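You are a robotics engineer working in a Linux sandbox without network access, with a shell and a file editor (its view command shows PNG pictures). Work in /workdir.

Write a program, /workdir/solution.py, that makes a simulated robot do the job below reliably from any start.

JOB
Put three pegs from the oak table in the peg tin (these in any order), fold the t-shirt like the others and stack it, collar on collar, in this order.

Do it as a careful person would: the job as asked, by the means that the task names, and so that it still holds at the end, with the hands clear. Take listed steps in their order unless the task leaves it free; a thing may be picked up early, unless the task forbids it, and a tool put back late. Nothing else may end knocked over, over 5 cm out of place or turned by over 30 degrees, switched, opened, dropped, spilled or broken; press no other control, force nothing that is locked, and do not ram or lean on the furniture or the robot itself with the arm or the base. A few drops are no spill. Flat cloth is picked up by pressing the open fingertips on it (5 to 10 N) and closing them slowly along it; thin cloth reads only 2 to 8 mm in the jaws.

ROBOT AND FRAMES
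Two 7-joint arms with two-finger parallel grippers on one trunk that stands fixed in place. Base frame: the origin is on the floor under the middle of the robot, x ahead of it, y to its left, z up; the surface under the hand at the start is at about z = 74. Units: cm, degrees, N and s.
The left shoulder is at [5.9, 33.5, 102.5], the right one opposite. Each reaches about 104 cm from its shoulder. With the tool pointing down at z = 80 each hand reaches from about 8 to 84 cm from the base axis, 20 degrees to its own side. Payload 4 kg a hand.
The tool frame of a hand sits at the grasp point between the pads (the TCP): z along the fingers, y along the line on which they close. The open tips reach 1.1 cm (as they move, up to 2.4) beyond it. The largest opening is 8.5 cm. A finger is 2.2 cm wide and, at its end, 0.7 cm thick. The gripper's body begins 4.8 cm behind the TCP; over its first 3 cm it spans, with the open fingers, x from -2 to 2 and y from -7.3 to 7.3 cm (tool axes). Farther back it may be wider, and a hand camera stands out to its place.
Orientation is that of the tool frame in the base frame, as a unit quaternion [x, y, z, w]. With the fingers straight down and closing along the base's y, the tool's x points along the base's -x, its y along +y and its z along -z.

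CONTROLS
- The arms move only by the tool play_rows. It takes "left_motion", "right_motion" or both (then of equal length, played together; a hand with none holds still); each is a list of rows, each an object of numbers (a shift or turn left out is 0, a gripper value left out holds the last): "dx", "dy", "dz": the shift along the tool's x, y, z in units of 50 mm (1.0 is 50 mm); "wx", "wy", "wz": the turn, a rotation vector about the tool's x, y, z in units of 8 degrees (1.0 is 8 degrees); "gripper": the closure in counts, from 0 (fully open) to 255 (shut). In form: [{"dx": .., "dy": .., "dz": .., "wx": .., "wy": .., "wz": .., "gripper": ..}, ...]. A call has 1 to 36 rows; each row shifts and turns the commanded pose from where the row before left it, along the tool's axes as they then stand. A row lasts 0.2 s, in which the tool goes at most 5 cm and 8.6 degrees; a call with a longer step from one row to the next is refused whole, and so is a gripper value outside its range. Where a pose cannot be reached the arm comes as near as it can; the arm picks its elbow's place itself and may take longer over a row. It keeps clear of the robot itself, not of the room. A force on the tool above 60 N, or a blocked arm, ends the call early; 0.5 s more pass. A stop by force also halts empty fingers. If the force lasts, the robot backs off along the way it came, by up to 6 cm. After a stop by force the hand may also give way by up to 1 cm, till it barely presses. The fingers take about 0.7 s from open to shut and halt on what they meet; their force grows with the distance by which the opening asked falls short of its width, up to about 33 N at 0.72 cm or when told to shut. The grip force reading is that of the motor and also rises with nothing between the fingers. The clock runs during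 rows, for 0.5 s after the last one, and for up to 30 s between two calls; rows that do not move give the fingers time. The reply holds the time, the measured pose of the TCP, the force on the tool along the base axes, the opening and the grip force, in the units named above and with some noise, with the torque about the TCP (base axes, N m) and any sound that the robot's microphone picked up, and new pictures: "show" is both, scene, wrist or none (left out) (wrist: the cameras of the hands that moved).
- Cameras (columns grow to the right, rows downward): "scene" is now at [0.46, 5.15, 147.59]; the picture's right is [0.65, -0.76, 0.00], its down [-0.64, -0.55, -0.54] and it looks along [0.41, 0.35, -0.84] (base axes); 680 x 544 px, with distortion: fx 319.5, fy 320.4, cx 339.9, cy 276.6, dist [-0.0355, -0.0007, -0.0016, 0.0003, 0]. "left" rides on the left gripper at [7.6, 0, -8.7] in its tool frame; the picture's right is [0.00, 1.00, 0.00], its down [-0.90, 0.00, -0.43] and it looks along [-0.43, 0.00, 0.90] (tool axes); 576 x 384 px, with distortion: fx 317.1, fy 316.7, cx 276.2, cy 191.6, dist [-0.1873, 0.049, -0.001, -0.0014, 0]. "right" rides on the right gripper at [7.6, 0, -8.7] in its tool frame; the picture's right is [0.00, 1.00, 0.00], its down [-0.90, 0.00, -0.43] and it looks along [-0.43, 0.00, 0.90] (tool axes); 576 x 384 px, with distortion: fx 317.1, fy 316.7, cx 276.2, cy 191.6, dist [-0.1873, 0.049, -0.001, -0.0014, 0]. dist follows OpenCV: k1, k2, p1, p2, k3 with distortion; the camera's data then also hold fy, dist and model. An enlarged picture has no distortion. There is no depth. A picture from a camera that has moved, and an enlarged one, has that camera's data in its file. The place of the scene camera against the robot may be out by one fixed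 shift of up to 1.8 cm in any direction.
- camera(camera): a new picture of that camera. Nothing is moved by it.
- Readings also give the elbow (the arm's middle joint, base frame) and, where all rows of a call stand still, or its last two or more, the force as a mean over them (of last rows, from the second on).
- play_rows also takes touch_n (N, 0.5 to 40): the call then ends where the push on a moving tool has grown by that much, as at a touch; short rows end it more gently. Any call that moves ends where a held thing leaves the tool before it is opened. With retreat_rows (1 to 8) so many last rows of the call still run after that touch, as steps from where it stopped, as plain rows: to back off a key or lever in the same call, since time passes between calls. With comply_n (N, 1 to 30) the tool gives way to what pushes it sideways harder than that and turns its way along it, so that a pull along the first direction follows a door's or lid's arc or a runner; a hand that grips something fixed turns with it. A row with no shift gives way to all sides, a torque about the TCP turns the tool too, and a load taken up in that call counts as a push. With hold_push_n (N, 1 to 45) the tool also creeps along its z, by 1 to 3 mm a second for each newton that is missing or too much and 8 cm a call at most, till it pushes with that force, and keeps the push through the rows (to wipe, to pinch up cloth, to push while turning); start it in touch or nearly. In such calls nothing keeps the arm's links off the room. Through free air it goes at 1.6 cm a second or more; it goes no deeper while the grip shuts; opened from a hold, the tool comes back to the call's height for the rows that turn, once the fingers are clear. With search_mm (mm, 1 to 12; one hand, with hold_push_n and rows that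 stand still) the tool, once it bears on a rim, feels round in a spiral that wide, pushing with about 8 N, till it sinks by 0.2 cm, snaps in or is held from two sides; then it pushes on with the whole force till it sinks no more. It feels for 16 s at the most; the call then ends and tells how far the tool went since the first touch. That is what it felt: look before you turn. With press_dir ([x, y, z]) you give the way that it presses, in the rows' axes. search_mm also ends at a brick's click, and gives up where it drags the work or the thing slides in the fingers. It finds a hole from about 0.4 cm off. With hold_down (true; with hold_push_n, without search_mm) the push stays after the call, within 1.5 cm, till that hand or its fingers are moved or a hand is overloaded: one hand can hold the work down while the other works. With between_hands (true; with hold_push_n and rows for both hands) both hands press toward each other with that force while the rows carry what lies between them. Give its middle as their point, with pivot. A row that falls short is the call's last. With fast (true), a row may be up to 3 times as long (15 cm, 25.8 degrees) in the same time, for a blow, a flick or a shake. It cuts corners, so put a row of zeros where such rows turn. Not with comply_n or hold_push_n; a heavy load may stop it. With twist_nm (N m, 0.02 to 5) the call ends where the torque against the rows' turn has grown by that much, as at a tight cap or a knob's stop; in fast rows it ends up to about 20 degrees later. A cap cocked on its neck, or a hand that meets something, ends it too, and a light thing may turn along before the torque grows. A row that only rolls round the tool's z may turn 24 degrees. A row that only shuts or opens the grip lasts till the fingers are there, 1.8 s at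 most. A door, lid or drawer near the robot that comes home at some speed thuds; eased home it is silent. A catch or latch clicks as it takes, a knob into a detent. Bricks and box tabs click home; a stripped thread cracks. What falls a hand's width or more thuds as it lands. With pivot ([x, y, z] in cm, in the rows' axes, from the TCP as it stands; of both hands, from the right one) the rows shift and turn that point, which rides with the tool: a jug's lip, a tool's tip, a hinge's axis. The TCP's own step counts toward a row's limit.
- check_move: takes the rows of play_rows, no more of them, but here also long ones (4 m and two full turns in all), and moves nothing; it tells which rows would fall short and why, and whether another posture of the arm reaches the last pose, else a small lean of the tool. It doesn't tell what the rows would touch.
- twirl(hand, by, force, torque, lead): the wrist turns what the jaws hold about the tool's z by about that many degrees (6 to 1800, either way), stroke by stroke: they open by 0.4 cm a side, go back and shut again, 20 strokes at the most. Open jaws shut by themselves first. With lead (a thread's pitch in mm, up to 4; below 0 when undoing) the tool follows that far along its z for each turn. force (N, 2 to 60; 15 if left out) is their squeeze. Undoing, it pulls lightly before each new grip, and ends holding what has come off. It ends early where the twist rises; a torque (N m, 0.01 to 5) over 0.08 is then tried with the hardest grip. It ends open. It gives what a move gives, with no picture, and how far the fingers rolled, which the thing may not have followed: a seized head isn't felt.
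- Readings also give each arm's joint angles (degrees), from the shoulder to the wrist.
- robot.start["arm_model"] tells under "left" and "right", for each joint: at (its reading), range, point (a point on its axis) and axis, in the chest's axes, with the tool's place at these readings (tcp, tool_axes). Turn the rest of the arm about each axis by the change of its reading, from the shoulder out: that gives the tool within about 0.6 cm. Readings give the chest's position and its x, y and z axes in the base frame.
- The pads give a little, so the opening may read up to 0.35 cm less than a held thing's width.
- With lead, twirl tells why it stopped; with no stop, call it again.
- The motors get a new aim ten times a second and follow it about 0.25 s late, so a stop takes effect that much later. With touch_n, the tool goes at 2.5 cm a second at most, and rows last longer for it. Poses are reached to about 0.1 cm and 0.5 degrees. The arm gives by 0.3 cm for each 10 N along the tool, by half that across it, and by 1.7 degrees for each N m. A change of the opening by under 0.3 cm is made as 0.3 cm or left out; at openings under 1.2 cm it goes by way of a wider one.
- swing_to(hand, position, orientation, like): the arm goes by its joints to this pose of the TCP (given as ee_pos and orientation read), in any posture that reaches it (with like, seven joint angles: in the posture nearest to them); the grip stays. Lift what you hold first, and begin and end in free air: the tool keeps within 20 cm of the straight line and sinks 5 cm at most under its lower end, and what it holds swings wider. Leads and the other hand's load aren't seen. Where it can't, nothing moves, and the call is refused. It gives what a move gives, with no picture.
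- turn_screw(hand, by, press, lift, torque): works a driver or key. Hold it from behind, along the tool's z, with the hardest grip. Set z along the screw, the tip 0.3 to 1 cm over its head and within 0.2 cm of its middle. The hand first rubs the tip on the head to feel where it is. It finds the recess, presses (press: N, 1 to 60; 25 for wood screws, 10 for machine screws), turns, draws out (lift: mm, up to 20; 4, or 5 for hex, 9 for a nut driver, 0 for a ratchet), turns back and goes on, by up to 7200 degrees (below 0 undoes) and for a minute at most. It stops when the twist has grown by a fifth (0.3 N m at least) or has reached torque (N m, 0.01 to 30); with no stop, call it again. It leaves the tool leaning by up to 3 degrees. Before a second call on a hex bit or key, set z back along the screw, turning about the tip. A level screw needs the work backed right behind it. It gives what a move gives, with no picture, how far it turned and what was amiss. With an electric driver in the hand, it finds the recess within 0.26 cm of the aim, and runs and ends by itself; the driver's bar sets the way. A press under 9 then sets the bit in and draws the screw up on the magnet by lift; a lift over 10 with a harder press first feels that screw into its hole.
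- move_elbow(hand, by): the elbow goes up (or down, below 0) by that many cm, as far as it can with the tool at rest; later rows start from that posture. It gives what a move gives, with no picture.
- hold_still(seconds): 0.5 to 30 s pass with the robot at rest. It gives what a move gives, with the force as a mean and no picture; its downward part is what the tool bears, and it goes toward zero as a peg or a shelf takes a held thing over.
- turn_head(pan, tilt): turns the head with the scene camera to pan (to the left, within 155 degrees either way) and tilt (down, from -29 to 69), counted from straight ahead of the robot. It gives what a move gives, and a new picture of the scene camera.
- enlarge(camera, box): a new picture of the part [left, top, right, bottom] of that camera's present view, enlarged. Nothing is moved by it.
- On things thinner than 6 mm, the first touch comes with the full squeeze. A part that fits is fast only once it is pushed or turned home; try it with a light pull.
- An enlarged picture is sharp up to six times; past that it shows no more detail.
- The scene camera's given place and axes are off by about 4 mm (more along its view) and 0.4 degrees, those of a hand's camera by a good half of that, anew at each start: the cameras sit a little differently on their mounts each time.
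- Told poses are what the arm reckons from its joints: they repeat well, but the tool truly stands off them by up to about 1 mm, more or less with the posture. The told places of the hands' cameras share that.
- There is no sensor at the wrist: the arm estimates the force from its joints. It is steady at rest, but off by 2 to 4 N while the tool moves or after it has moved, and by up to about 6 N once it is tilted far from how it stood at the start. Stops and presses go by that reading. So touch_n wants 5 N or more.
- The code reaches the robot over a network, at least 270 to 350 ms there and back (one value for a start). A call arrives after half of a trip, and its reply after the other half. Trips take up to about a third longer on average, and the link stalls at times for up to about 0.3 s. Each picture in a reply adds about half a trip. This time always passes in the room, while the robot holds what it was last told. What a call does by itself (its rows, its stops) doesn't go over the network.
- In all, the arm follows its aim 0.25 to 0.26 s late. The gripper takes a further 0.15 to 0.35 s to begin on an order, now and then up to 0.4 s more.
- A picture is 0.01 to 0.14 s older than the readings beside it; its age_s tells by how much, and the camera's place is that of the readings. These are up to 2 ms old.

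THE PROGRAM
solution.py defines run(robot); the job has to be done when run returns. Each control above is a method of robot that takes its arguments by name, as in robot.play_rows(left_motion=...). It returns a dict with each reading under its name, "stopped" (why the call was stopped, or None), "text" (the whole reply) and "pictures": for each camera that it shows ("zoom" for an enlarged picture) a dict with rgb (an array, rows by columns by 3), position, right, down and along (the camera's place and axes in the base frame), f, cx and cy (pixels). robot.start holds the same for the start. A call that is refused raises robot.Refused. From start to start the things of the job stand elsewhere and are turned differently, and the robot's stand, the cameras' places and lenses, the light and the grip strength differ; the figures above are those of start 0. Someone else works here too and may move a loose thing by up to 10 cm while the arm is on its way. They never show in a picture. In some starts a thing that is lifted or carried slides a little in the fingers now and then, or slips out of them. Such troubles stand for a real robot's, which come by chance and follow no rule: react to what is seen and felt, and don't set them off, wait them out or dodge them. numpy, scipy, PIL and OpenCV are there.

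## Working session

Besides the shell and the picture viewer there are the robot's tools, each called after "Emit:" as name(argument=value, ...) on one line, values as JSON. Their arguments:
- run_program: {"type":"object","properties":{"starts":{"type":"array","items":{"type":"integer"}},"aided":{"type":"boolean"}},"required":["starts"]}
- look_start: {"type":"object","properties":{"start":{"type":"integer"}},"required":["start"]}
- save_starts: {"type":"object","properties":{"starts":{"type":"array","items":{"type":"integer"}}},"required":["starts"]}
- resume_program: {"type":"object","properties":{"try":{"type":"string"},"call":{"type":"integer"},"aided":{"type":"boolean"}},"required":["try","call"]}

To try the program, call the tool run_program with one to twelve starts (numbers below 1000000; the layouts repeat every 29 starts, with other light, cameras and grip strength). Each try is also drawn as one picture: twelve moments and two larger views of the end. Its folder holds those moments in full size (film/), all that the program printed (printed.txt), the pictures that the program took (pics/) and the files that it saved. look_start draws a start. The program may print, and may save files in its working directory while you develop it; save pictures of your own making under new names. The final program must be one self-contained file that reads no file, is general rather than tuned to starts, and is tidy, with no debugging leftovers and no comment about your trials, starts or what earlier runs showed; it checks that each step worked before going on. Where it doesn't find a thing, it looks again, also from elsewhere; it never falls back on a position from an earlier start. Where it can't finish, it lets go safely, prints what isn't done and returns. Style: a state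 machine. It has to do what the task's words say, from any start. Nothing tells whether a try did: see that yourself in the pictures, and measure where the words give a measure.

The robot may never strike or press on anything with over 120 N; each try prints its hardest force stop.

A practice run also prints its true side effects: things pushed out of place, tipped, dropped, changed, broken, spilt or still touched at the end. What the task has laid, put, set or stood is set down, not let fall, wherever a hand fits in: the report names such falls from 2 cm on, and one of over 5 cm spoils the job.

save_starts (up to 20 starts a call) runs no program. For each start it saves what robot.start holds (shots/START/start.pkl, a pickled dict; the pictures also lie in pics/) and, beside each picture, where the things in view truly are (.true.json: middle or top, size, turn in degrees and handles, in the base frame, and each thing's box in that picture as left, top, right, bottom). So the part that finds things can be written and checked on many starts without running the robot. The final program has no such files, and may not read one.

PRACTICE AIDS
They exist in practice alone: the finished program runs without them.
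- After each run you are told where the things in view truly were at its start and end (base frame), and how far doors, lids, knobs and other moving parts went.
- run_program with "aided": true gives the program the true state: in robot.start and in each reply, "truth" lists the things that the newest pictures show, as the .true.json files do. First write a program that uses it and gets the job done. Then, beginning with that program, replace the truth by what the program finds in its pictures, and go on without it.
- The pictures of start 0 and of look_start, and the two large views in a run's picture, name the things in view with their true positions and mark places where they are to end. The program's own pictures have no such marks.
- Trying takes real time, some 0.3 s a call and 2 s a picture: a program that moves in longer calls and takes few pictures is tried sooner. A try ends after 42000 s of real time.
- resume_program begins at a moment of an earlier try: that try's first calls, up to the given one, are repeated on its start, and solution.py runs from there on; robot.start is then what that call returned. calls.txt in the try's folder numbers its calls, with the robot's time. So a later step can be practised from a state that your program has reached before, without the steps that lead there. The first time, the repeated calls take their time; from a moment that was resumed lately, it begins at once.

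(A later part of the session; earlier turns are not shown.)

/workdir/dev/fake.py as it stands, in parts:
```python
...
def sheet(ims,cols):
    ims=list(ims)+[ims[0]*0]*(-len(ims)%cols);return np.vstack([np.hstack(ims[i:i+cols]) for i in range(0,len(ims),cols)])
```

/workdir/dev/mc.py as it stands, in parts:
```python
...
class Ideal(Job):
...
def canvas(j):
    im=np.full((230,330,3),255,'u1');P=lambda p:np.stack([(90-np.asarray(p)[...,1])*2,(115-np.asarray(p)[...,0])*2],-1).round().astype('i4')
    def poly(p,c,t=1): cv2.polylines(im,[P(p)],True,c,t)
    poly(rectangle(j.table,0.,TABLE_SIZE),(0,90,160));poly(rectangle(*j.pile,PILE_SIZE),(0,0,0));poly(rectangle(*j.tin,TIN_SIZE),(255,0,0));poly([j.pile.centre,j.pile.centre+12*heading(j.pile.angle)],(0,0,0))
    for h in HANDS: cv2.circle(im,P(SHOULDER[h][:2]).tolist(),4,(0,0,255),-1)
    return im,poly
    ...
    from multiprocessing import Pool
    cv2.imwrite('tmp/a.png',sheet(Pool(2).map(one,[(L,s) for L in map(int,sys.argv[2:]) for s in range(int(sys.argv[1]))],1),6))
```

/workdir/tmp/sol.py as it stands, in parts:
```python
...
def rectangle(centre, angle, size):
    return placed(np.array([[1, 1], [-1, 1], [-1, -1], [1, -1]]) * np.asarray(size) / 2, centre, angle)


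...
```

```bash
cd /workdir; cat dev/fake.py | head -150; cat dev/dry.py; cat dev/load.py
```

```text
"""Offline stand-in for the robot, with the cloth model."""
import sys,os,pickle,json,glob,numpy as np,cv2
sys.path.insert(0,'/workdir/dev')
from scipy.spatial.transform import Rotation as Rot
import cloth as CL
from lay import things
HANDS=('left','right')
def rotv(v): return cv2.Rodrigues(np.asarray(v,float))[0]
def logm(R): return cv2.Rodrigues(R)[0].ravel()
class Kin:
    def __init__(s,m):
        P=np.array(m['point']+[m['tcp']],float)+[0,0,102.48];A=np.array(m['axis'],float);A/=np.linalg.norm(A,axis=1)[:,None];T=np.array(m['tool_axes']).T
        for j in range(7):
            R=rotv(A[j]*np.radians(-m['at'][j]));P[j+1:]=(P[j+1:]-P[j])@R.T+P[j];A[j+1:]=A[j+1:]@R.T;T=R@T
        s.P,s.A,s.T=P,A,Rot.from_matrix(T).as_matrix();s.lim=np.array(m['range'],float);s.q=np.array(m['at'],float);s.upd()
    def fk(s,q):
        P=s.P.copy();A=s.A.copy();T=s.T
        for j in range(7):
            R=rotv(A[j]*np.radians(q[j]));P[j+1:]=(P[j+1:]-P[j])@R.T+P[j];A[j+1:]=A[j+1:]@R.T;T=R@T
        return P,A,T
    def upd(s): s.pts,_,s.R=s.fk(s.q);s.p=s.pts[7]
    def ik(s,p,R,q):
        for it in range(40):
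            P,A,T=s.fk(q);e=np.r_[p-P[7],30*logm(R@T.T)]
            if np.linalg.norm(e)<.02: break
            J=np.vstack([np.cross(A,P[7]-P[:7]).T,30*A.T]);w=np.ones(7)
            for k in range(2):
                dq=np.degrees(w*(J.T@np.linalg.solve((J*w)@J.T+.5*np.eye(6),e)));bad=(q+dq>s.lim[:,1]-2)|(q+dq<s.lim[:,0]+2)
                if not bad.any(): break
                w[bad]=.001
            q=np.clip(q+dq*min(1,15/(np.abs(dq).max()+1e-9)),s.lim[:,0]+2,s.lim[:,1]-2)
        return q,np.linalg.norm(e)
    def balls(s,w):
        P=s.pts;L=[]
        for a,b,r in((P[1],P[3],5),(P[3],P[5],4.6),(P[5],s.p-s.R[:,2]*10,4.5)): L+=[(*(a+(b-a)*t),r) for t in np.linspace(0,1,9)]
        for y in(-1,1): L+=[(*(s.p+s.R@[0,y*(w*.33+2.6),-4]),2),(*(s.p+s.R@[0,y*(w*.5+.5),0]),1.1),(*(s.p+s.R@[0,y*2,-8]),3)]
        return np.array(L+[(*(s.p+s.R@[7.6,0,-10.5]),2.8)])
TABLES={0:(21,77),1:(28,31),2:(22,28),3:(29,73),4:(27,57),5:(21,77),6:(33,68),7:(21.5,50),8:(32,51),9:(22,37),10:(31,70),11:(31,51),12:(23,46),13:(21,51.5),14:(21.5,46.5),15:(26,51),16:(23.5,48),17:(26.5,51),18:(23,59),19:(21.5,48),20:(22.5,53),21:(21.5,48),22:(34,57),23:(36,72),24:(22.5,46.5),25:(22,43),26:(21,77),27:(26,60),28:(33,62)}
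HIDDEN={10:dict(pile=((73,-14),-95)),18:dict(tin=((74.8,41.7),35)),23:dict(pile=((68,-14),-93),tin=((52.5,17),100)),27:dict(pile=((66,-17),-68),tin=((41,-11),110))}
def ext(w): return np.interp(w,[0,4.5,6.5,8.5],[2.4,2.2,1.8,1.1])
def make_ball(c,rs):
    idx=np.where(np.linalg.norm(c.uv-[rs.uniform(-10,10),rs.uniform(-38,-22)],axis=1)<1.6)[0];c.X[:,2]=.1+c.par['th']*(1-c.side)/2;c.X[:,0]*=-1
    for d,T in(((0,0,46),1.6),((0,0,0),.8),((rs.randn(),rs.randn(),-34),1.6)):
        for i in range(int(T/.05)): c.step(.05,idx,c.X[idx,:3]+np.array(d)/int(T/.05))
    for i in range(24): c.step(.05)
class Fake:
    class Refused(Exception): pass
    def __init__(s,start,seed=0,state=None,**par):
        s.rs=rs=np.random.RandomState(start*1000+seed);L=start%29;s.base=pickle.load(open(f'/workdir/shots/{L}/start.pkl','rb'))
        cwd=os.getcwd();os.chdir('/workdir');T=things(L);os.chdir(cwd);g=lambda n:[t for t in T if t['name']==n];hid=HIDDEN.get(L,{})
        s.arm={h:Kin(s.base['arm_model'][h]) for h in HANDS};s.w={h:8.5 for h in HANDS};s.aim=dict(s.w);s.held={h:None for h in HANDS};s.peg={h:None for h in HANDS};s.F={h:np.zeros(3) for h in HANDS}
        s.pile=hid.get('pile') or (g('folded white t-shirt')[0]['centre'][:2],g('folded white t-shirt')[0]['yaw'])
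        s.tin=hid.get('tin') or (g('peg tin')[0]['centre'][:2],g('peg tin')[0]['yaw'])
        s.pegs=[dict(p=np.array(t['centre'],float),R=rotv([0,0,np.radians(t['yaw'])])) for t in g('peg')]
        x,y=TABLES[L];s.table=(x,x+72,y-100,y);s.head=list(s.base['head pan, tilt'])
        s.c=c=CL.Cloth(**par);sh=g('white t-shirt')[0]
        if state is None:
            B=np.load('/workdir/dev/balls.npy');c.X[:]=B[(start+seed*7)%len(B)];m=c.X[:,:2].mean(0);d=c.X[c.keys[3],:2]-m;e=np.array(sh['own_corners'][3][:2])-sh['centre'][:2];a=np.arctan2(e[1],e[0])-np.arctan2(d[1],d[0])
            c.X[:,:2]=(c.X[:,:2]-m)@rotv([0,0,a])[:2,:2].T+sh['centre'][:2]
        else: state(s)
        c.V[:]=0;c.O[:]=c.X;s.setboxes();s.t=0;s.active=0;s.awake=0;s.notes=[];s.film=[];s.sm={h:(s.arm[h].p.copy(),s.arm[h].R.copy()) for h in HANDS};s.lastfilm=-9;s.cam=None;s.calls=0
        s.start=dict(s.base);s.start.update(s.reply())
    def setboxes(s):
        t=s.table;s.boxes=[(((t[0]+t[1])/2,(t[2]+t[3])/2,-1.5),(36,50,1.5),0),((*s.pile[0],2.05),(10.75,12.2,2.05),np.radians(s.pile[1])),((*s.tin[0],2.25),(7.5,5,2.25),np.radians(s.tin[1])),((-10,0,-1.5),(22,50,1.5),0)]
        s.c.boxes(s.boxes)
    def note(s,x):
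        if not s.notes or s.notes[-1][1][:14]!=x[:14]: s.notes.append((round(s.t,1),x))
    def X(s): return s.c.X[:,:3]+[0,0,74]
    def truth(s):
        X=s.X();r=lambda a:np.round(a,1).astype(float).round(1).tolist()
        return [dict(name='white t-shirt',centre=r(X.mean(0)),own_corners=r(X[s.c.keys[:4]]),neck=r(X[s.c.keys[4]]),lies_open=0,top_z=r(X[:,2].max())),dict(name='dolly tin',top=[*s.tin[0],74.4],yaw=s.tin[1]),dict(name='peg tin',centre=[*s.tin[0],76.2],yaw=s.tin[1]),
          dict(name='folded white t-shirt',centre=[*s.pile[0],77.1],yaw=s.pile[1])]+[dict(name='peg',centre=r(p['p']),yaw=float(np.degrees(np.arctan2(p['R'][1,0],p['R'][0,0])))) for p in s.pegs]
    def reply(s,stopped=None,text='',cams=()):
        r=dict(stopped=stopped,text=text,t=round(s.t,1),truth=s.truth(),pictures={k:s.picture(k) for k in cams});r['head pan, tilt']=list(s.head);s.calls+=1
        for h,a in s.arm.items():
            o=s.w[h]
            r.update({h+'_ee_pos':a.p.round(2).tolist(),h+'_orientation':Rot.from_matrix(a.R).as_quat().round(3).tolist(),h+'_contact_force':(s.F[h]+s.rs.randn(3)*.7).round(1).tolist(),h+'_opening':round(o,2),h+'_joint angles':a.q.round(1).tolist(),h+'_elbow':a.pts[3].tolist()})
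        return r
    def picture(s,k,box=None): return s.cam.shoot(s,k,box) if s.cam else {}
    def floor(s,p):
        z=-1e3
        for j,(c,sz,a) in enumerate(s.boxes[:3]):
            l=(p[:2]-c[:2])@rotv([0,0,a])[:2,:2]
            if (np.abs(l)<sz[:2]).all(): z=max(z,74.4 if j==2 and (np.abs(l)<np.array(sz[:2])-.3).all() else 74+c[2]+sz[2])
        return z
    def contact(s,h):
        """Depth of the deepest fingertip corner under what bears it."""
        a=s.arm[h];w=s.w[h];pen=-9
        if a.p[2]>84: return pen
        for y in(-1,1):
            for x in(-.8,.8):
                for o in(0.,.7):
                    p=a.p+a.R@[x,y*(w/2+o),ext(w)];z=s.floor(p)
                    if s.held[h] is None and x>0 and o==0: lay=min(.9,.06*(np.linalg.norm(s.c.X[:,:2]-p[:2],axis=1)<1.4).sum())
                    elif s.held[h] is not None: lay=.1
                    elif x<0 and o==0: lay=0
                    pen=max(pen,z+lay-p[2])
        if s.peg[h] is not None:
            q=s.peg[h][0]
            for e in(-4.8,4.8): p=q['p']+q['R'][:,0]*e;pen=max(pen,s.floor(p)+.8-p[2])
        return pen
    def fingers(s,h,dt):
        a=s.arm[h];c=s.c;w0=s.w[h];aim=s.aim[h];tip=a.p+a.R[:,2]*ext(w0)
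        if aim<w0-.01:
            if s.peg[h] is None and s.held[h] is None and aim<1.5:
                for q in s.pegs:
                    l=(q['p']-a.p)@a.R
                    if abs(l[0])<4.5 and abs(l[1])<w0/2 and -1<l[2]<2.4 and abs(q['R'][:,0]@a.R[:,1])<.5:
                        l[1]=0;x=a.R.T@q['R'][:,0];x[1]=0;x/=np.linalg.norm(x);s.peg[h]=(q,l,np.column_stack([x,[0,1,0],np.cross(x,[0,1,0])]))
            if s.held[h] is None and s.peg[h] is None and w0>2:
                l=(s.X()-tip)@a.R;near=(np.abs(l[:,1])<w0/2+.1)&(np.abs(l[:,0])<1.3)&(l[:,2]>-3.5)&(l[:,2]<(1.6 if s.contact(h)>-.3 else .2))
                if near.sum()>=1 and (np.abs(l[near,1]).max()>w0/2-1.6):
                    i=np.where(near)[0];l0=l[i];l1=l0.copy();l1[:,1]*=.12;l1[:,2]=np.minimum(l0[:,2],0)*.5-.25-np.maximum(w0/2-np.abs(l0[:,1])-.3,0)*.9
                    s.held[h]=dict(i=i,l0=l0,l1=l1,w0=w0,min=min(.9,.15+.03*len(i)));s.awake=1.2
            lo=1.6 if s.peg[h] is not None else s.held[h]['min'] if s.held[h] else 0
            s.w[h]=max(aim,lo,w0-12*dt)
        elif aim>w0+.01:
            s.w[h]=min(aim,w0+12*dt)
            if s.held[h] and s.w[h]>1.3: s.held[h]=None
            if s.peg[h] is not None and s.w[h]>1.8:
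                q=s.peg[h][0];z=s.floor(q['p'])+.8
                if q['p'][2]-z>1.5: s.note(f'peg fell {q["p"][2]-z:.1f}')
                q['p'][2]=z;q['R']=rotv([0,0,np.arctan2(q['R'][1,0],q['R'][0,0])]);s.peg[h]=None
        if s.peg[h] is not None: q,l,R=s.peg[h];q['p']=a.p+a.R@l;q['R']=a.R@R
    def tick(s,dt):
        for _ in range(max(1,round(dt/.05))):
            s.t+=.05;idx=[];to=[]
            for h,a in s.arm.items():
                s.fingers(h,.05);p,R=s.sm[h];p=p+(a.p-p)*.33;R=R@rotv(logm(R.T@a.R)*.33);s.sm[h]=(p,R);H=s.held[h]
                if H:
                    f=np.clip((H['w0']-s.w[h])/(H['w0']-H['min']),0,1);idx.append(H['i']);to.append(p+(H['l0']+(H['l1']-H['l0'])*f+[0,0,ext(s.w[h])])@R.T-[0,0,74]);s.awake=1.2
            if s.awake>0:
                s.awake-=.05;s.active+=.05
                s.c.step(.05,*((np.concatenate(idx),np.vstack(to)) if idx else ()))
                if s.awake<=0: s.c.V[:]=0
                if s.c.hit[2]>200: s.note('cloth on tin')
                s.c.hit[:]=0
                if s.active-s.lastfilm>=s.filmdt or s.awake<=0: s.lastfilm=s.active;s.snap()
    filmdt=1e9
    def snap(s):
        im=CL.view(s.c,org=(55,(s.table[2]+s.table[3])/2,0),sc=2.6,W=220,H=280);yc=(s.table[2]+s.table[3])/2
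        px=lambda p:(int(110+(p[0]-55)*2.6),int(140-(p[1]-yc)*2.6))
        for c,sz,a in s.boxes[:3]: cv2.polylines(im,[np.array([px(c[:2]+rotv([0,0,a])[:2,:2]@(np.array(k)*sz[:2])) for k in((1,1),(1,-1),(-1,-1),(-1,1))])],True,(0,0,0))
        for k,i in enumerate(s.c.keys): cv2.putText(im,'1234n'[k],px(s.c.X[i]),0,.4,(0,0,255),1)
        for h,a in s.arm.items(): cv2.circle(im,px(a.p),3,(0,200,0),-1)
        im=np.ascontiguousarray(np.rot90(im));cv2.putText(im,f'{s.t:.0f}',(2,12),0,.4,(0,255,255));s.film.append(im)
    def forces(s):
        for h in HANDS: s.F[h]=np.array([0,0,max(0,s.contact(h))*33.])
        if all(s.held.values()):
            i,j=[s.held[h]['i'] for h in HANDS];c=s.c;over=np.linalg.norm(c.X[i,None,:3]-c.X[j,:3],axis=2)-np.linalg.norm(c.uv[i,None]-c.uv[j],axis=2)
"""dry.py STARTS: run tmp/sol.py on the stand-in."""
import sys,os,time,importlib.util,traceback,shutil
sys.path.insert(0,'/workdir/dev')
from fake import *
from cam import Cam
def load(path):
    sp=importlib.util.spec_from_file_location('sol',path);m=importlib.util.module_from_spec(sp);sp.loader.exec_module(m);return m
def verdict(f):
    R=rotv([0,0,np.radians(f.pile[1])]);l=(f.X()-[*f.pile[0],78.1])@R;lo,hi=l.min(0),l.max(0)
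    T=rotv([0,0,np.radians(f.tin[1])]);n=sum((abs(((q['p']-[*f.tin[0],0])@T)[:2])<[4,4.5]).all() for q in f.pegs)
    return f"pegs {n} x {lo[0]:.1f}..{hi[0]:.1f} y {lo[1]:.1f}..{hi[1]:.1f} z {lo[2]:.1f}..{hi[2]:.1f} neck {l[f.c.keys[4]].round(1)}"
def one(start):
    d=f'/workdir/tmp/dry{start}';shutil.rmtree(d,ignore_errors=True);os.makedirs(d);t=time.time();f=Fake(start,start//29,**eval(os.environ.get('PAR','{}')));f.cam=Cam(f);os.chdir(d)
    try: load('/workdir/tmp/sol.py').run(f)
    except Exception: traceback.print_exc()
    print(start,'t',round(f.t),'active',round(f.active),'real',round(time.time()-t),'shift',f.cam.shift.round(1),verdict(f),f.notes[:8],flush=True)
    if f.film: cv2.imwrite('film.png',sheet(f.film,6))
if __name__=='__main__':
    from multiprocessing import Pool
    Pool(2).map(one,list(map(int,sys.argv[1:])),1)
import sys,glob,json,pickle,cv2,numpy as np,os
def pic(f):
    c=json.load(open(f[:-4]+'.json'));c['rgb']=cv2.imread(f)[...,::-1].copy();return c
def build(*names):
    g={}
    exec(''.join(open(f'/workdir/src/{n}.py').read() for n in names),g);return g
def sheet(ims,cols):
    H=max(i.shape[0] for i in ims);W=max(i.shape[1] for i in ims);ims=[np.pad(i,((0,H-i.shape[0]),(0,W-i.shape[1]),(0,0))) for i in ims]
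    ims=ims+[ims[0]*0]*(-len(ims)%cols);return np.vstack([np.hstack(ims[i:i+cols]) for i in range(0,len(ims),cols)])
def label(im,t): im=np.ascontiguousarray(im);cv2.putText(im,str(t),(3,13),0,.45,(0,255,255),1);return im
```

```bash
cd /workdir; for s in 30 39 51; do echo == $s; grep -n -A14 "== take_off_pile" runs/016_start$s/log.txt | cut -c1-260 | head -34; done; ls runs/016_start30 | head -50 | tr '\n' ' '
```

```text
== 30
238:== take_off_pile
239-== pinch ('r', [64.5, -52.7], -83.3, 0.0, 0.1)
240-#149 play_rows8 ['fast'] t=426.4 real=5423 r:[64.5, -52.7, 93.4] ln16 j3=-22 F[0.1, 0.5, -0.8] o4.08 
241-#150 play_rows3 [] t=427.9 real=5436 r:[64.5, -52.6, 80.8] ln0 j3=-21 F[-1.2, -1.8, 1.7] o4.08 
242-#151 play_rows4 [] t=429.6 real=5471 r:[64.5, -52.8, 78.7] ln0 j3=-20 F[-1.4, 0.4, 8.3] o4.08 
243-#152 play_rows9 [] t=432.1 real=5540 r:[64.7, -52.9, 78.8] ln0 j3=-20 F[0.0, 0.0, 8.8] o0.68 
244-== hang_and_lay ('cost', 0.4, 'end', [[41.5, -33.0], -18.3, 1.0], 'back', 71.7)
245-#153 play_rows15 ['fast'] t=436.1 real=5656 r:[58.3, 18.3, 126.6] ln59 j3=-39 F[0.2, -0.5, 1.2] o0.48 
246-== lay ('cost', 0.4, 'end', [[41.5, -33.0], -18.3, 1.0], 'back', 71.7)
247-#154 play_rows23 [] t=443.1 real=5834 r:[41.6, -34.7, 83.7] ln24 j3=-58 F[0.8, -2.0, 0.0] o2.96 
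248-#155 play_rows3 ['fast'] t=444.7 real=5838 r:[41.7, -34.7, 89.0] ln8 j3=-48 F[0.0, -0.3, 0.6] o2.96 
249-#156 play_rows8 ['fast'] t=448.0 real=5846 r:[20.2, -76.8, 103.9] ln16 j3=-25 F[1.5, -0.1, 0.9] o2.96 
250-#157 enlarge
251-   TRUE [[47.5, 0.3, 75.3], [56.5, -9.5, 75.1], [44.7, -25.7, 78.6], [43.4, -29.8, 76.8]] [46.8, -23.1, 76.0] 0.28 79.8
== 39
218:== take_off_pile
219-== pinch ('l', [75.4, -15.6], -69.0, 0.0, 0.5)
220-#141 play_rows20 ['fast'] t=432.4 real=5520 l:[75.4, -15.5, 92.9] ln46 j3=-9 F[-0.8, 2.6, -0.5] o3.96 
221-#142 play_rows4 [] t=434.3 real=5528 l:[73.9, -13.9, 81.6] ln36 j3=-22 F[0.2, 2.9, 0.9] o3.96 
222-#143 play_rows5 [] t=436.2 real=5575 l:[75.0, -15.1, 79.7] ln36 j3=-22 F[-4.1, 4.1, 9.0] o4.0 
223-#144 play_rows9 [] t=438.9 real=5680 l:[75.1, -15.4, 79.8] ln36 j3=-22 F[-1.3, 1.4, 8.9] o0.63 
224-== hang_and_lay ('cost', 0.7, 'end', [[38.5, 9.0], -29.0, 1.0], 'back', 61.0)
225-#145 play_rows15 ['fast'] t=443.6 real=5810 l:[64.7, 56.1, 126.5] ln46 j3=-4 F[-0.2, 0.6, -3.9] o0.37 
226-== lay ('cost', 0.7, 'end', [[38.5, 9.0], -29.0, 1.0], 'back', 61.0)
227-#146 play_rows22 [] t=449.9 real=5941 l:[37.7, 7.8, 83.5] ln24 j3=-2 F[-1.2, 2.2, -1.7] o3.03 
228-#147 play_rows2 ['fast'] t=451.4 real=5944 l:[37.6, 7.9, 89.0] ln16 j3=-7 F[0.5, 1.2, 0.9] o3.03 r:[63.3, -18.5, 109.3] ln24 j3=-30 F[0.5, 0.2, 0.0] o8.51 
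229-#148 play_rows14 ['fast'] t=455.8 real=5953 l:[20.2, 76.7, 103.9] ln16 j3=35 F[-0.2, 1.9, 0.6] o3.03 r:[20.5, -76.8, 104.1] ln16 j3=2 F[1.3, 0.2, 2.2] o8.51 
230-#149 swing_to  t=459.1 real=5959 l:[20.2, 76.7, 104.0] ln16 j3=2 F[0.0, 0.8, -0.9] o3.03 r:[20.5, -76.8, 104.1] ln16 j3=2 F[1.2, 0.0, 1.8] o8.51 
231-#150 enlarge
232-   TRUE [[51.0, 34.6, 74.2], [58.1, 37.9, 75.0], [54.7, 27.3, 74.7], [39.7, 16.6, 77.4]] [44.9, 21.2, 79.6] 0.29 81.1
== 51
193:== take_off_pile
194-== pinch ('l', [64.4, -27.1], 268.9, 0.0, 0.6)
195-#127 play_rows21 ['fast'] t=372.1 real=4623 l:[64.5, -27.0, 93.7] ln46 j3=-24 F[0.4, -2.0, -0.9] o3.96 
196-#128 play_rows4 [] t=374.6 real=4650 l:[63.6, -25.1, 81.4] ln36 j3=-43 F[0.2, -1.0, 0.6] o3.96 
197-#129 play_rows5 [] t=376.4 real=4694 l:[64.2, -26.7, 79.3] ln36 j3=-42 F[-0.7, 2.8, 4.6] o4.0 
198-#130 play_rows9 [] t=379.1 real=4776 l:[64.4, -26.8, 79.4] ln36 j3=-42 F[1.1, 0.7, 4.1] o0.69 
199-== hang_and_lay ('cost', 0.9, 'end', [[41.0, 12.5], 313.9, 1.0], 'back', 403.9)
200-#131 play_rows17 ['fast'] t=384.1 real=4892 l:[80.2, 49.7, 126.8] ln59 j3=-30 F[1.5, -3.7, -4.4] o0.64 
201-== lay ('cost', 0.9, 'end', [[41.0, 12.5], 313.9, 1.0], 'back', 403.9)
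202-#132 play_rows24 [] t=391.4 real=5030 l:[40.3, 11.2, 83.3] ln24 j3=-17 F[-0.1, -0.8, -1.2] o3.0 
203-#133 play_rows3 ['fast'] t=393.9 real=5035 l:[40.3, 11.3, 89.0] ln16 j3=-39 F[-0.2, -0.1, 0.1] o3.0 r:[52.0, -28.2, 108.9] ln16 j3=-35 F[-1.1, 0.1, -2.7] o8.53 
204-#134 play_rows12 ['fast'] t=397.9 real=5042 l:[20.7, 76.8, 104.0] ln16 j3=7 F[0.7, -0.7, -1.0] o3.0 r:[20.2, -76.8, 104.1] ln16 j3=-2 F[-0.8, 1.0, 0.2] o8.53 
205-#135 enlarge
206-   TRUE [[54.0, 37.5, 74.2], [58.7, 35.7, 74.1], [66.5, 22.1, 75.2], [44.0, 14.9, 75.4]] [51.1, 18.0, 75.3] 0.32 81.4
calls.txt film.png log.txt printed.txt solution.py st003.pkl st004.pkl st005.pkl st007.pkl st008.pkl st011.pkl st013.pkl st018.pkl st025.pkl st027.pkl st032.pkl st039.pkl st041.pkl st046.pkl st054.pkl st055.pkl st064.pkl st075.pkl st088.pkl st100.pkl st111.pkl st124.pkl st132.pkl st134.pkl st143.pkl st148.pkl st157.pkl 
```

```bash
cd /workdir; cat > /tmp/lay.py <<'E'
import sys;sys.path.insert(0,'/workdir/dev')
from mc import *
ims=[]
for L in range(29):
    j=Ideal(L);im,poly=canvas(j);poly(rectangle(j.heap,0.,(20,20)),(0,160,0));cv2.putText(im,str(L),(3,14),0,.5,(0,0,0));ims.append(cv2.resize(im,None,fx=.8,fy=.8,interpolation=cv2.INTER_AREA))
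cv2.imwrite('tmp/a.png',sheet(ims,6))
E
export OMP_NUM_THREADS=1 OPENBLAS_NUM_THREADS=1; python3 /tmp/lay.py
```

```text
(no output)
```

View /workdir/tmp/a.png

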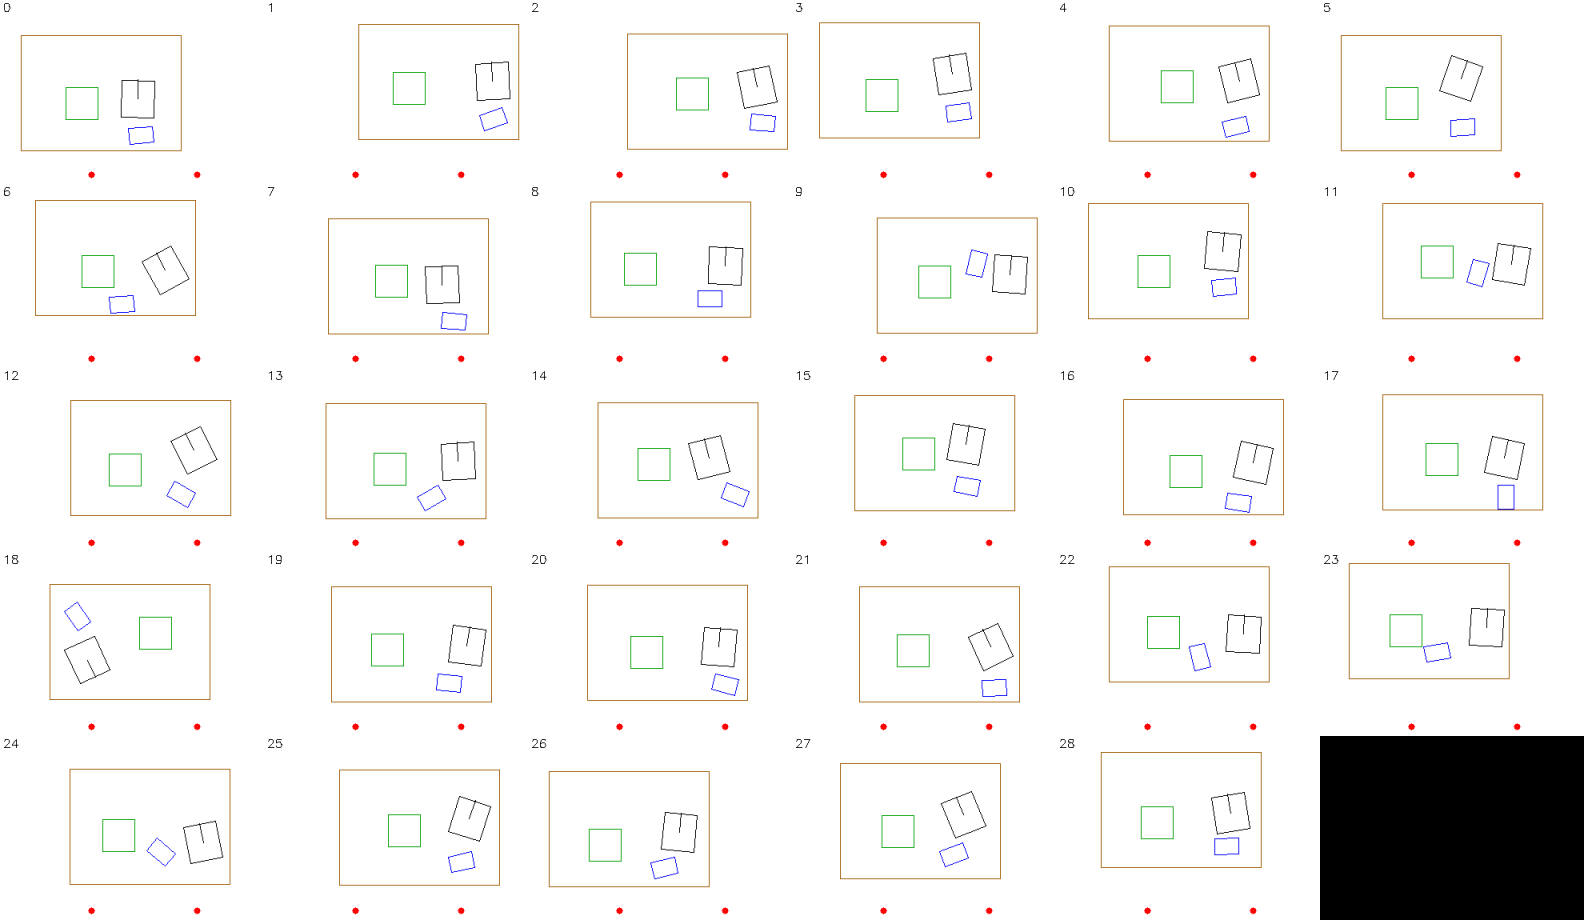

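```bash
cd /workdir; grep -n "==\|widths\|STACKED\|overhangs" runs/019_start126/log.txt | tail -22 | cut -c1-220; tail -22 runs/019_start126/log.txt | cut -c1-260
```

```text
149:== lay ('cost', 4.8, 'end', [[72.0, 23.0], 254.5, 1.0], 'back', 164.5)
152:== unfold
159:== lay_by_edge
160:== pinch ('r/l', [44.9, 35.8], -119.6, 29.9, 0.0)
166:== hang_and_lay ('cost', 2.3, 'end', [[77.5, 24.5], -79.6, 1.0], 'back', -169.6)
169:== lay ('cost', 2.3, 'end', [[77.5, 24.5], -79.6, 1.0], 'back', -169.6)
172:== unfold
179:== fold_first_side
182:== pinch ('r/l', [54.8, 14.9], -83.4, 39.0, 0.1)
189:== hang_and_lay ('cost', 4.8, 'end', [[40.0, 23.5], -83.4, 1.0], 'back', 6.6)
192:== lay ('cost', 4.8, 'end', [[40.0, 23.5], -83.4, 1.0], 'back', 6.6)
195:== fold_second_side
201:   widths [26.8, 27.0, 27.2, 27.4, 27.8, 28.0, 28.0, 28.4, 28.4, 33.1, 35.2, 37.0, 37.6, 34.7, 31.4] crooked 0.2 2.2
203:== pinch ('r/l', [58.1, 26.1], -82.3, 42.4, 0.2)
210:== lay ('cost', 0.6, 'end', [[58.6, 26.2], -82.3, 1], 'back', -172.3)
212:== fold_onto_pile
218:   widths [19.8, 19.6, 19.7, 19.7, 19.8, 19.5, 19.7, 19.8, 19.8, 19.9, 19.8, 20.3, 20.5, 20.6, 20.8] crooked 0.3 0.1
224:== pinch ('l/r', [49.1, 23.6], 7.6, 11.3, 2.4)
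229:== lay ('cost', 11.1, 'end', [[66.6, -18.3], 108.0, 5.5], 'back', 18.0)
234:== check_stack
240:   overhangs -> [[0.7, 1.8], [-0.6, 1.6]] 0.0s
242:STACKED False
#144 play_rows13 ['fast'] t=406.9 real=1448 r:[19.9, -76.6, 103.9] ln16 j3=16 F[-0.1, -1.2, -0.2] o8.52 
== pinch ('l/r', [49.1, 23.6], 7.6, 11.3, 2.4)
#145 play_rows20 ['fast'] t=411.9 real=1451 l:[54.8, 24.4, 89.0] ln16 j3=-33 F[-0.3, 2.0, 1.0] o6.99 r:[43.4, 23.0, 89.3] ln39 j3=14 F[-0.2, -1.3, 0.6] o7.05 
#146 play_rows4 [] t=413.6 real=1452 l:[55.0, 24.4, 76.3] ln7 j3=-25 F[0.6, 0.3, -0.2] o6.99 r:[41.9, 22.6, 76.6] ln30 j3=7 F[-1.4, -0.8, 0.8] o7.05 
#147 play_rows5 [] t=415.5 real=1461 l:[54.7, 24.3, 73.7] ln7 j3=-24 F[2.3, 0.1, 5.1] o6.99 r:[43.5, 23.0, 74.3] ln30 j3=7 F[-1.4, -1.9, 6.6] o7.08 
#148 play_rows14 [] t=419.1 real=1509 l:[54.9, 24.3, 74.5] ln7 j3=-24 F[1.3, 0.5, 7.8] o0.69 r:[43.4, 23.1, 75.0] ln30 j3=8 F[-1.7, -0.7, 6.5] o0.72 
== lay ('cost', 11.1, 'end', [[66.6, -18.3], 108.0, 5.5], 'back', 18.0)
#149 play_rows26 [] t=426.4 real=1610 l:[83.3, -6.9, 100.9] ln59 j3=44 F[3.1, 5.3, -0.4] o0.63 r:[87.0, -17.9, 101.0] ln88 j3=-28 F[-1.3, 0.8, 2.8] o0.63 
#150 enlarge
   TRUE [[85.1, -5.7, 77.8], [89.0, -16.2, 81.6], [89.1, -14.5, 84.9], [84.3, -13.7, 87.7]] [87.9, -8.0, 82.1] 0.11 103.0
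#151 play_rows18 [] t=432.2 real=1675 l:[63.4, -12.8, 88.0] ln24 j3=22 F[0.8, 2.0, 0.6] o3.03 r:[67.4, -26.3, 87.7] ln46 j3=-9 F[-1.1, -1.1, 1.6] o3.0 
== check_stack
#152 play_rows3 ['fast'] t=434.4 real=1676 l:[63.3, -12.8, 89.0] ln39 j3=-14 F[2.2, 4.1, 1.7] o3.03 r:[67.4, -26.4, 89.1] ln39 j3=-4 F[-0.2, -1.1, 1.2] o3.0 
#153 play_rows18 ['fast'] t=439.9 real=1679 l:[20.1, 76.7, 103.6] ln16 j3=14 F[0.5, 0.4, 0.6] o3.03 r:[20.1, -76.7, 103.8] ln16 j3=85 F[-1.5, -0.4, 1.5] o3.0 
#154 swing_to  t=451.8 real=1686 l:[20.1, 76.7, 103.6] ln16 j3=14 F[0.8, 1.0, 0.5] o3.03 r:[20.2, -76.8, 104.0] ln16 j3=4 F[-0.1, -2.2, 0.5] o3.0 
#155 play_rows14 ['fast'] t=455.6 real=1688 r:[63.4, -18.3, 109.2] ln24 j3=-30 F[-1.7, -0.8, 1.1] o8.49 
#156 camera
   overhangs -> [[0.7, 1.8], [-0.6, 1.6]] 0.0s
   tin [[50.6, -14.6], 94.5] pile [[75.3, -15.4], 19.7]
STACKED False
#157 play_rows1 ['fast'] t=457.3 real=1690 r:[63.4, -18.4, 109.2] ln24 j3=-30 F[-1.7, -0.8, 1.2] o8.49 
#158 play_rows13 ['fast'] t=461.8 real=1692 r:[20.6, -77.0, 103.8] ln16 j3=3 F[-0.2, -0.7, 0.0] o8.49 
```

```bash
cd /workdir; cat dev/flare.py; cat dev/packet2.py; for r in runs/01[6-9]*; do echo $r $(grep -h "== pinch" $r/log.txt | wc -l) $(grep -B12 "== check_stack" $r/log.txt | grep "== pinch\|== lay" | tr '\n' ' ' | cut -c1-170) $(grep overhangs $r/log.txt); done
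```

```text
"""flare.py: the half fold alone on the stand-in cloth, with hands that are only frames."""
import sys;sys.path.insert(0,'/workdir/dev')
import numpy as np,cv2,cloth as CL
from fake import rotv,sheet
def strip(w,**par):
    c=CL.Cloth(**par);u,v=c.uv.T;th=c.par['th'];lay=(c.side+1)/2*th;X=np.zeros((c.n,3));X[:,0]=v+24.75;y=u.copy();z=lay+6*th
    for sg,base,r in((1,4.2*th,1),(-1,2.0*th,1)):
        d=sg*u-w/2+.5;m=d>0;R=(6*th-base)/2+lay[m]*1.0+.05;R0=(6*th-base)/2+.5*th;zc=6*th-(6*th-base)/2;t=np.minimum(d[m]/R0,np.pi)
        y[m]=sg*(w/2-.5+R*np.sin(t)-np.maximum(d[m]-np.pi*R0,0));z[m]=zc+R*np.cos(t)
    X[:,1]=-y;X[:,2]=z;c.X[:,:3]=X;c.O[:]=c.X;c.P[:]=c.X
    for i in range(14): c.step(.05)
    return c
def lost(c,v):
    i,j=[np.argmin(np.linalg.norm(c.uv-[u,v],axis=1)+9*(c.side<=0)) for u in(-7,7)];return np.linalg.norm(c.uv[i]-c.uv[j])-np.linalg.norm(c.X[i,:2]-c.X[j,:2])
def widths(c,ax=1):
    v=c.uv[:,1];f=lambda m:np.ptp(c.X[m,ax])
    return np.round([f(v<-46),f(abs(v+24.75)<3),f(v>-9),abs(c.X[c.keys[0],ax]-c.X[c.keys[1],ax]),c.X[:,2].max(),lost(c,-10),lost(c,-18),lost(c,-45)],1)
def run(c,span=13,path=None,w0=7.,speed=20,show=None):
    """path: (x, z, extra span, roll in, pitch[, seconds])"""
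    H=[]
    for sg in(1,-1):
        l=c.X[:,:3]-[0,sg*span/2,0];i=np.where((abs(l[:,0])<w0/2+.1)&(abs(l[:,1])<1.3))[0];l0=l[i];l1=l0.copy();l1[:,0]*=.12;l1[:,2]=l0[:,2]*.5+.25+np.maximum(w0/2-abs(l0[:,0])-.3,0)*.9;H.append((sg,i,l0,l1))
    idx=np.concatenate([h[1] for h in H])
    def to(p,f=1): return np.vstack([(l0+(l1-l0)*f)@(rotv([0,np.radians(p[4]),0])@rotv([-sg*np.radians(p[3]),0,0])).T+[p[0],sg*(span+p[2])/2,p[1]] for sg,i,l0,l1 in H])
    p=np.zeros(5)
    for f in np.linspace(0,1,14)[1:]: c.step(.05,idx,to(p,f))
    sm=p.copy();out=[]
    for k,q in enumerate(path):
        T=q[5] if len(q)>5 else max(np.hypot(*(np.array(q[:2])-p[:2]))/speed,.2);q=np.array(q[:5],float);n=max(1,round(T/.05))
        for j in range(1,n+1): sm+=(p+(q-p)*j/n-sm)*.33;c.step(.05,idx,to(sm))
        p=q
        if show is not None and k==show: out.append(widths(c))
    for j in range(10): sm+=(p-sm)*.33;c.step(.05,idx,to(sm))
    for j in range(14): c.step(.05)
    return out+[widths(c)]
def base(roll=0,ex=0,hold=1.5,up=None,drag=0,top=24):
    return [(0,14,0,0,0,*([up*.55] if up else [])),(0,top+3,ex,roll,0,*([up*.45] if up else [])),(0,top+3,ex,roll,0,hold),(0,23.7,ex,roll,0),(-1.5,21,ex,roll,0),(-11.5,12,ex,roll*.6,0),(-22-drag,3.5,ex,0,-26),(-24.5-drag,1.8,ex,0,-26)]
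def trial(name,w=20.4,par={},**k):
    c=strip(w,**par);a=widths(c);r=run(c,show=2,**k);print(f'{name:22s} hang',*r[0][[0,2,5]],'| end hem/mid/collar',*r[1][:3],'gap',r[1][3],'top',r[1][4],'lost',*r[1][5:],flush=True)
    im=CL.view(c,org=(c.X[:,0].mean(),0,0),sc=7,W=240,H=240);im=np.ascontiguousarray(np.rot90(im));cv2.putText(im,name,(2,12),0,.4,(0,255,255));return im
if __name__=='__main__':
    V=[('base',dict(path=base())),('roll45',dict(path=base(45))),('roll-30',dict(path=base(-30))),('span10',dict(path=base(),span=10)),('span16',dict(path=base(),span=16)),
       ('fast',dict(path=base(up=.4,hold=.05),speed=40)),('hold5',dict(path=base(hold=5))),('taut1.5',dict(path=base(ex=1.5))),('slack2',dict(path=base(ex=-2))),('drag10',dict(path=base(drag=10))),('w18.3',dict(path=base(),w=18.3,span=12)),('w18.3 span8',dict(path=base(),w=18.3,span=8))]
    cv2.imwrite('tmp/a.png',sheet([trial(n,**k) for n,k in V],6))
"""packet2.py RUNS: the last picture of the packet, in the true pile's frame, with the true corners."""
from load import *
globals().update(build('arms','view'))
from packet import top
ims=[]
for d in sys.argv[1:]:
    last=None
    for f in sorted(glob.glob(d+'/st*.pkl')):
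        s=pickle.load(open(f,'rb'));k,p=list(s['pictures'].items())[0]
        if k in HANDS and p['position'][2]>112: last=s,p
    s,p=last;T=[t for t in s['truth'] if t['name']=='folded white t-shirt'];W=[t for t in s['truth'] if t['name']=='white t-shirt'][0]
    t=max(T,key=lambda t:t['centre'][2]);c,a=np.array(t['centre'][:2]),t['yaw']+90.
    rel=lambda q:placed(np.array(q)[...,:2].reshape(-1,2)-c,np.zeros(2),-a).round(1).tolist()
    print(d[5:],'corners',rel(W['corners']),'own',rel(W['own_corners']),'neck',rel(W['neck']),'top',W['top_z'])
    ims.append(label(top(View(p),c,a,5.0,px=11),d[5:]))
cv2.imwrite('tmp/a.png',sheet(ims,min(3,len(ims))))
runs/016_start30 9 == pinch ('l/r', [57.9, 8.6], 109.1, 13.1, 1.9) == lay ('cost', 8.1, 'end', [[55.8, -53.0], 91.7, 5.5], 'back', 1.7) overhangs -> [[1.8, 1.1], [-0.4, 1.5]] 0.0s
runs/016_start35 9 == pinch ('l/r', [59.0, 27.2], 14.8, 13.3, 1.8) == lay ('cost', 5.0, 'end', [[53.3, -17.2], 117.2, 5.5], 'back', 27.2) overhangs -> [[1.2, 1.2], [-0.5, 0.8]] 0.0s
runs/016_start39 8 == lay ('cost', 6.1, 'end', [[66.5, -18.4], 107.1, 5.5], 'back', 17.1) overhangs -> [[2.1, 1.3], [-0.3, 1.4]] 0.0s
runs/016_start51 7 == pinch ('l/r', [58.0, 22.9], 94.1, 14.1, 1.2) == lay ('cost', 2.1, 'end', [[54.7, -26.6], 85.4, 5.5], 'back', -4.6) overhangs -> [[0.6, 1.3], [-0.2, 2.6]] 0.0s
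runs/016_start52 14
runs/016_start70 11 == pinch ('l/r', [52.6, 14.5], 113.5, 13.4, 1.8) == lay ('cost', 2.6, 'end', [[55.7, -34.7], 113.7, 5.5], 'back', 23.7) overhangs -> [[1.5, 1.1], [-0.3, 2.5]] 0.0s
runs/017_start36 1 == pinch ('l/r', [45.8, 21.2], 17.3, 10.5, 2.5) == lay ('cost', 4.6, 'end', [[43.2, -21.6], 92.4, 5.5], 'back', 2.4) overhangs -> [[0.9, 0.7], [-0.1, 0.5]] 0.0s
runs/018_start36 1 == pinch ('l/r', [45.7, 21.5], 17.2, 11.3, 2.3) == lay ('cost', 4.8, 'end', [[43.3, -21.5], 91.9, 5.5], 'back', 1.9) overhangs -> [[0.8, 1.4], [-0.0, 0.7]] 0.0s
runs/019_start117 14
runs/019_start120 8 == pinch ('l/r', [55.7, 11.3], 102.8, 11.3, 2.4) == lay ('cost', 3.7, 'end', [[56.0, -26.5], 103.1, 5.5], 'back', 13.1) overhangs -> [[1.5, 1.0], [-0.6, 0.4]] 0.0s
runs/019_start122 14
runs/019_start126 8 == pinch ('l/r', [49.1, 23.6], 7.6, 11.3, 2.4) == lay ('cost', 11.1, 'end', [[66.6, -18.3], 108.0, 5.5], 'back', 18.0) overhangs -> [[0.7, 1.8], [-0.6, 1.6]] 0.0s
runs/019_start130 6 == pinch ('l/r', [52.2, 10.3], 110.4, 11.3, 2.4) == lay ('cost', 3.7, 'end', [[50.5, -25.3], 103.5, 5.5], 'back', 13.5) overhangs -> [[1.2, 1.0], [-0.5, 0.3]] 0.0s
runs/019_start139 14
```

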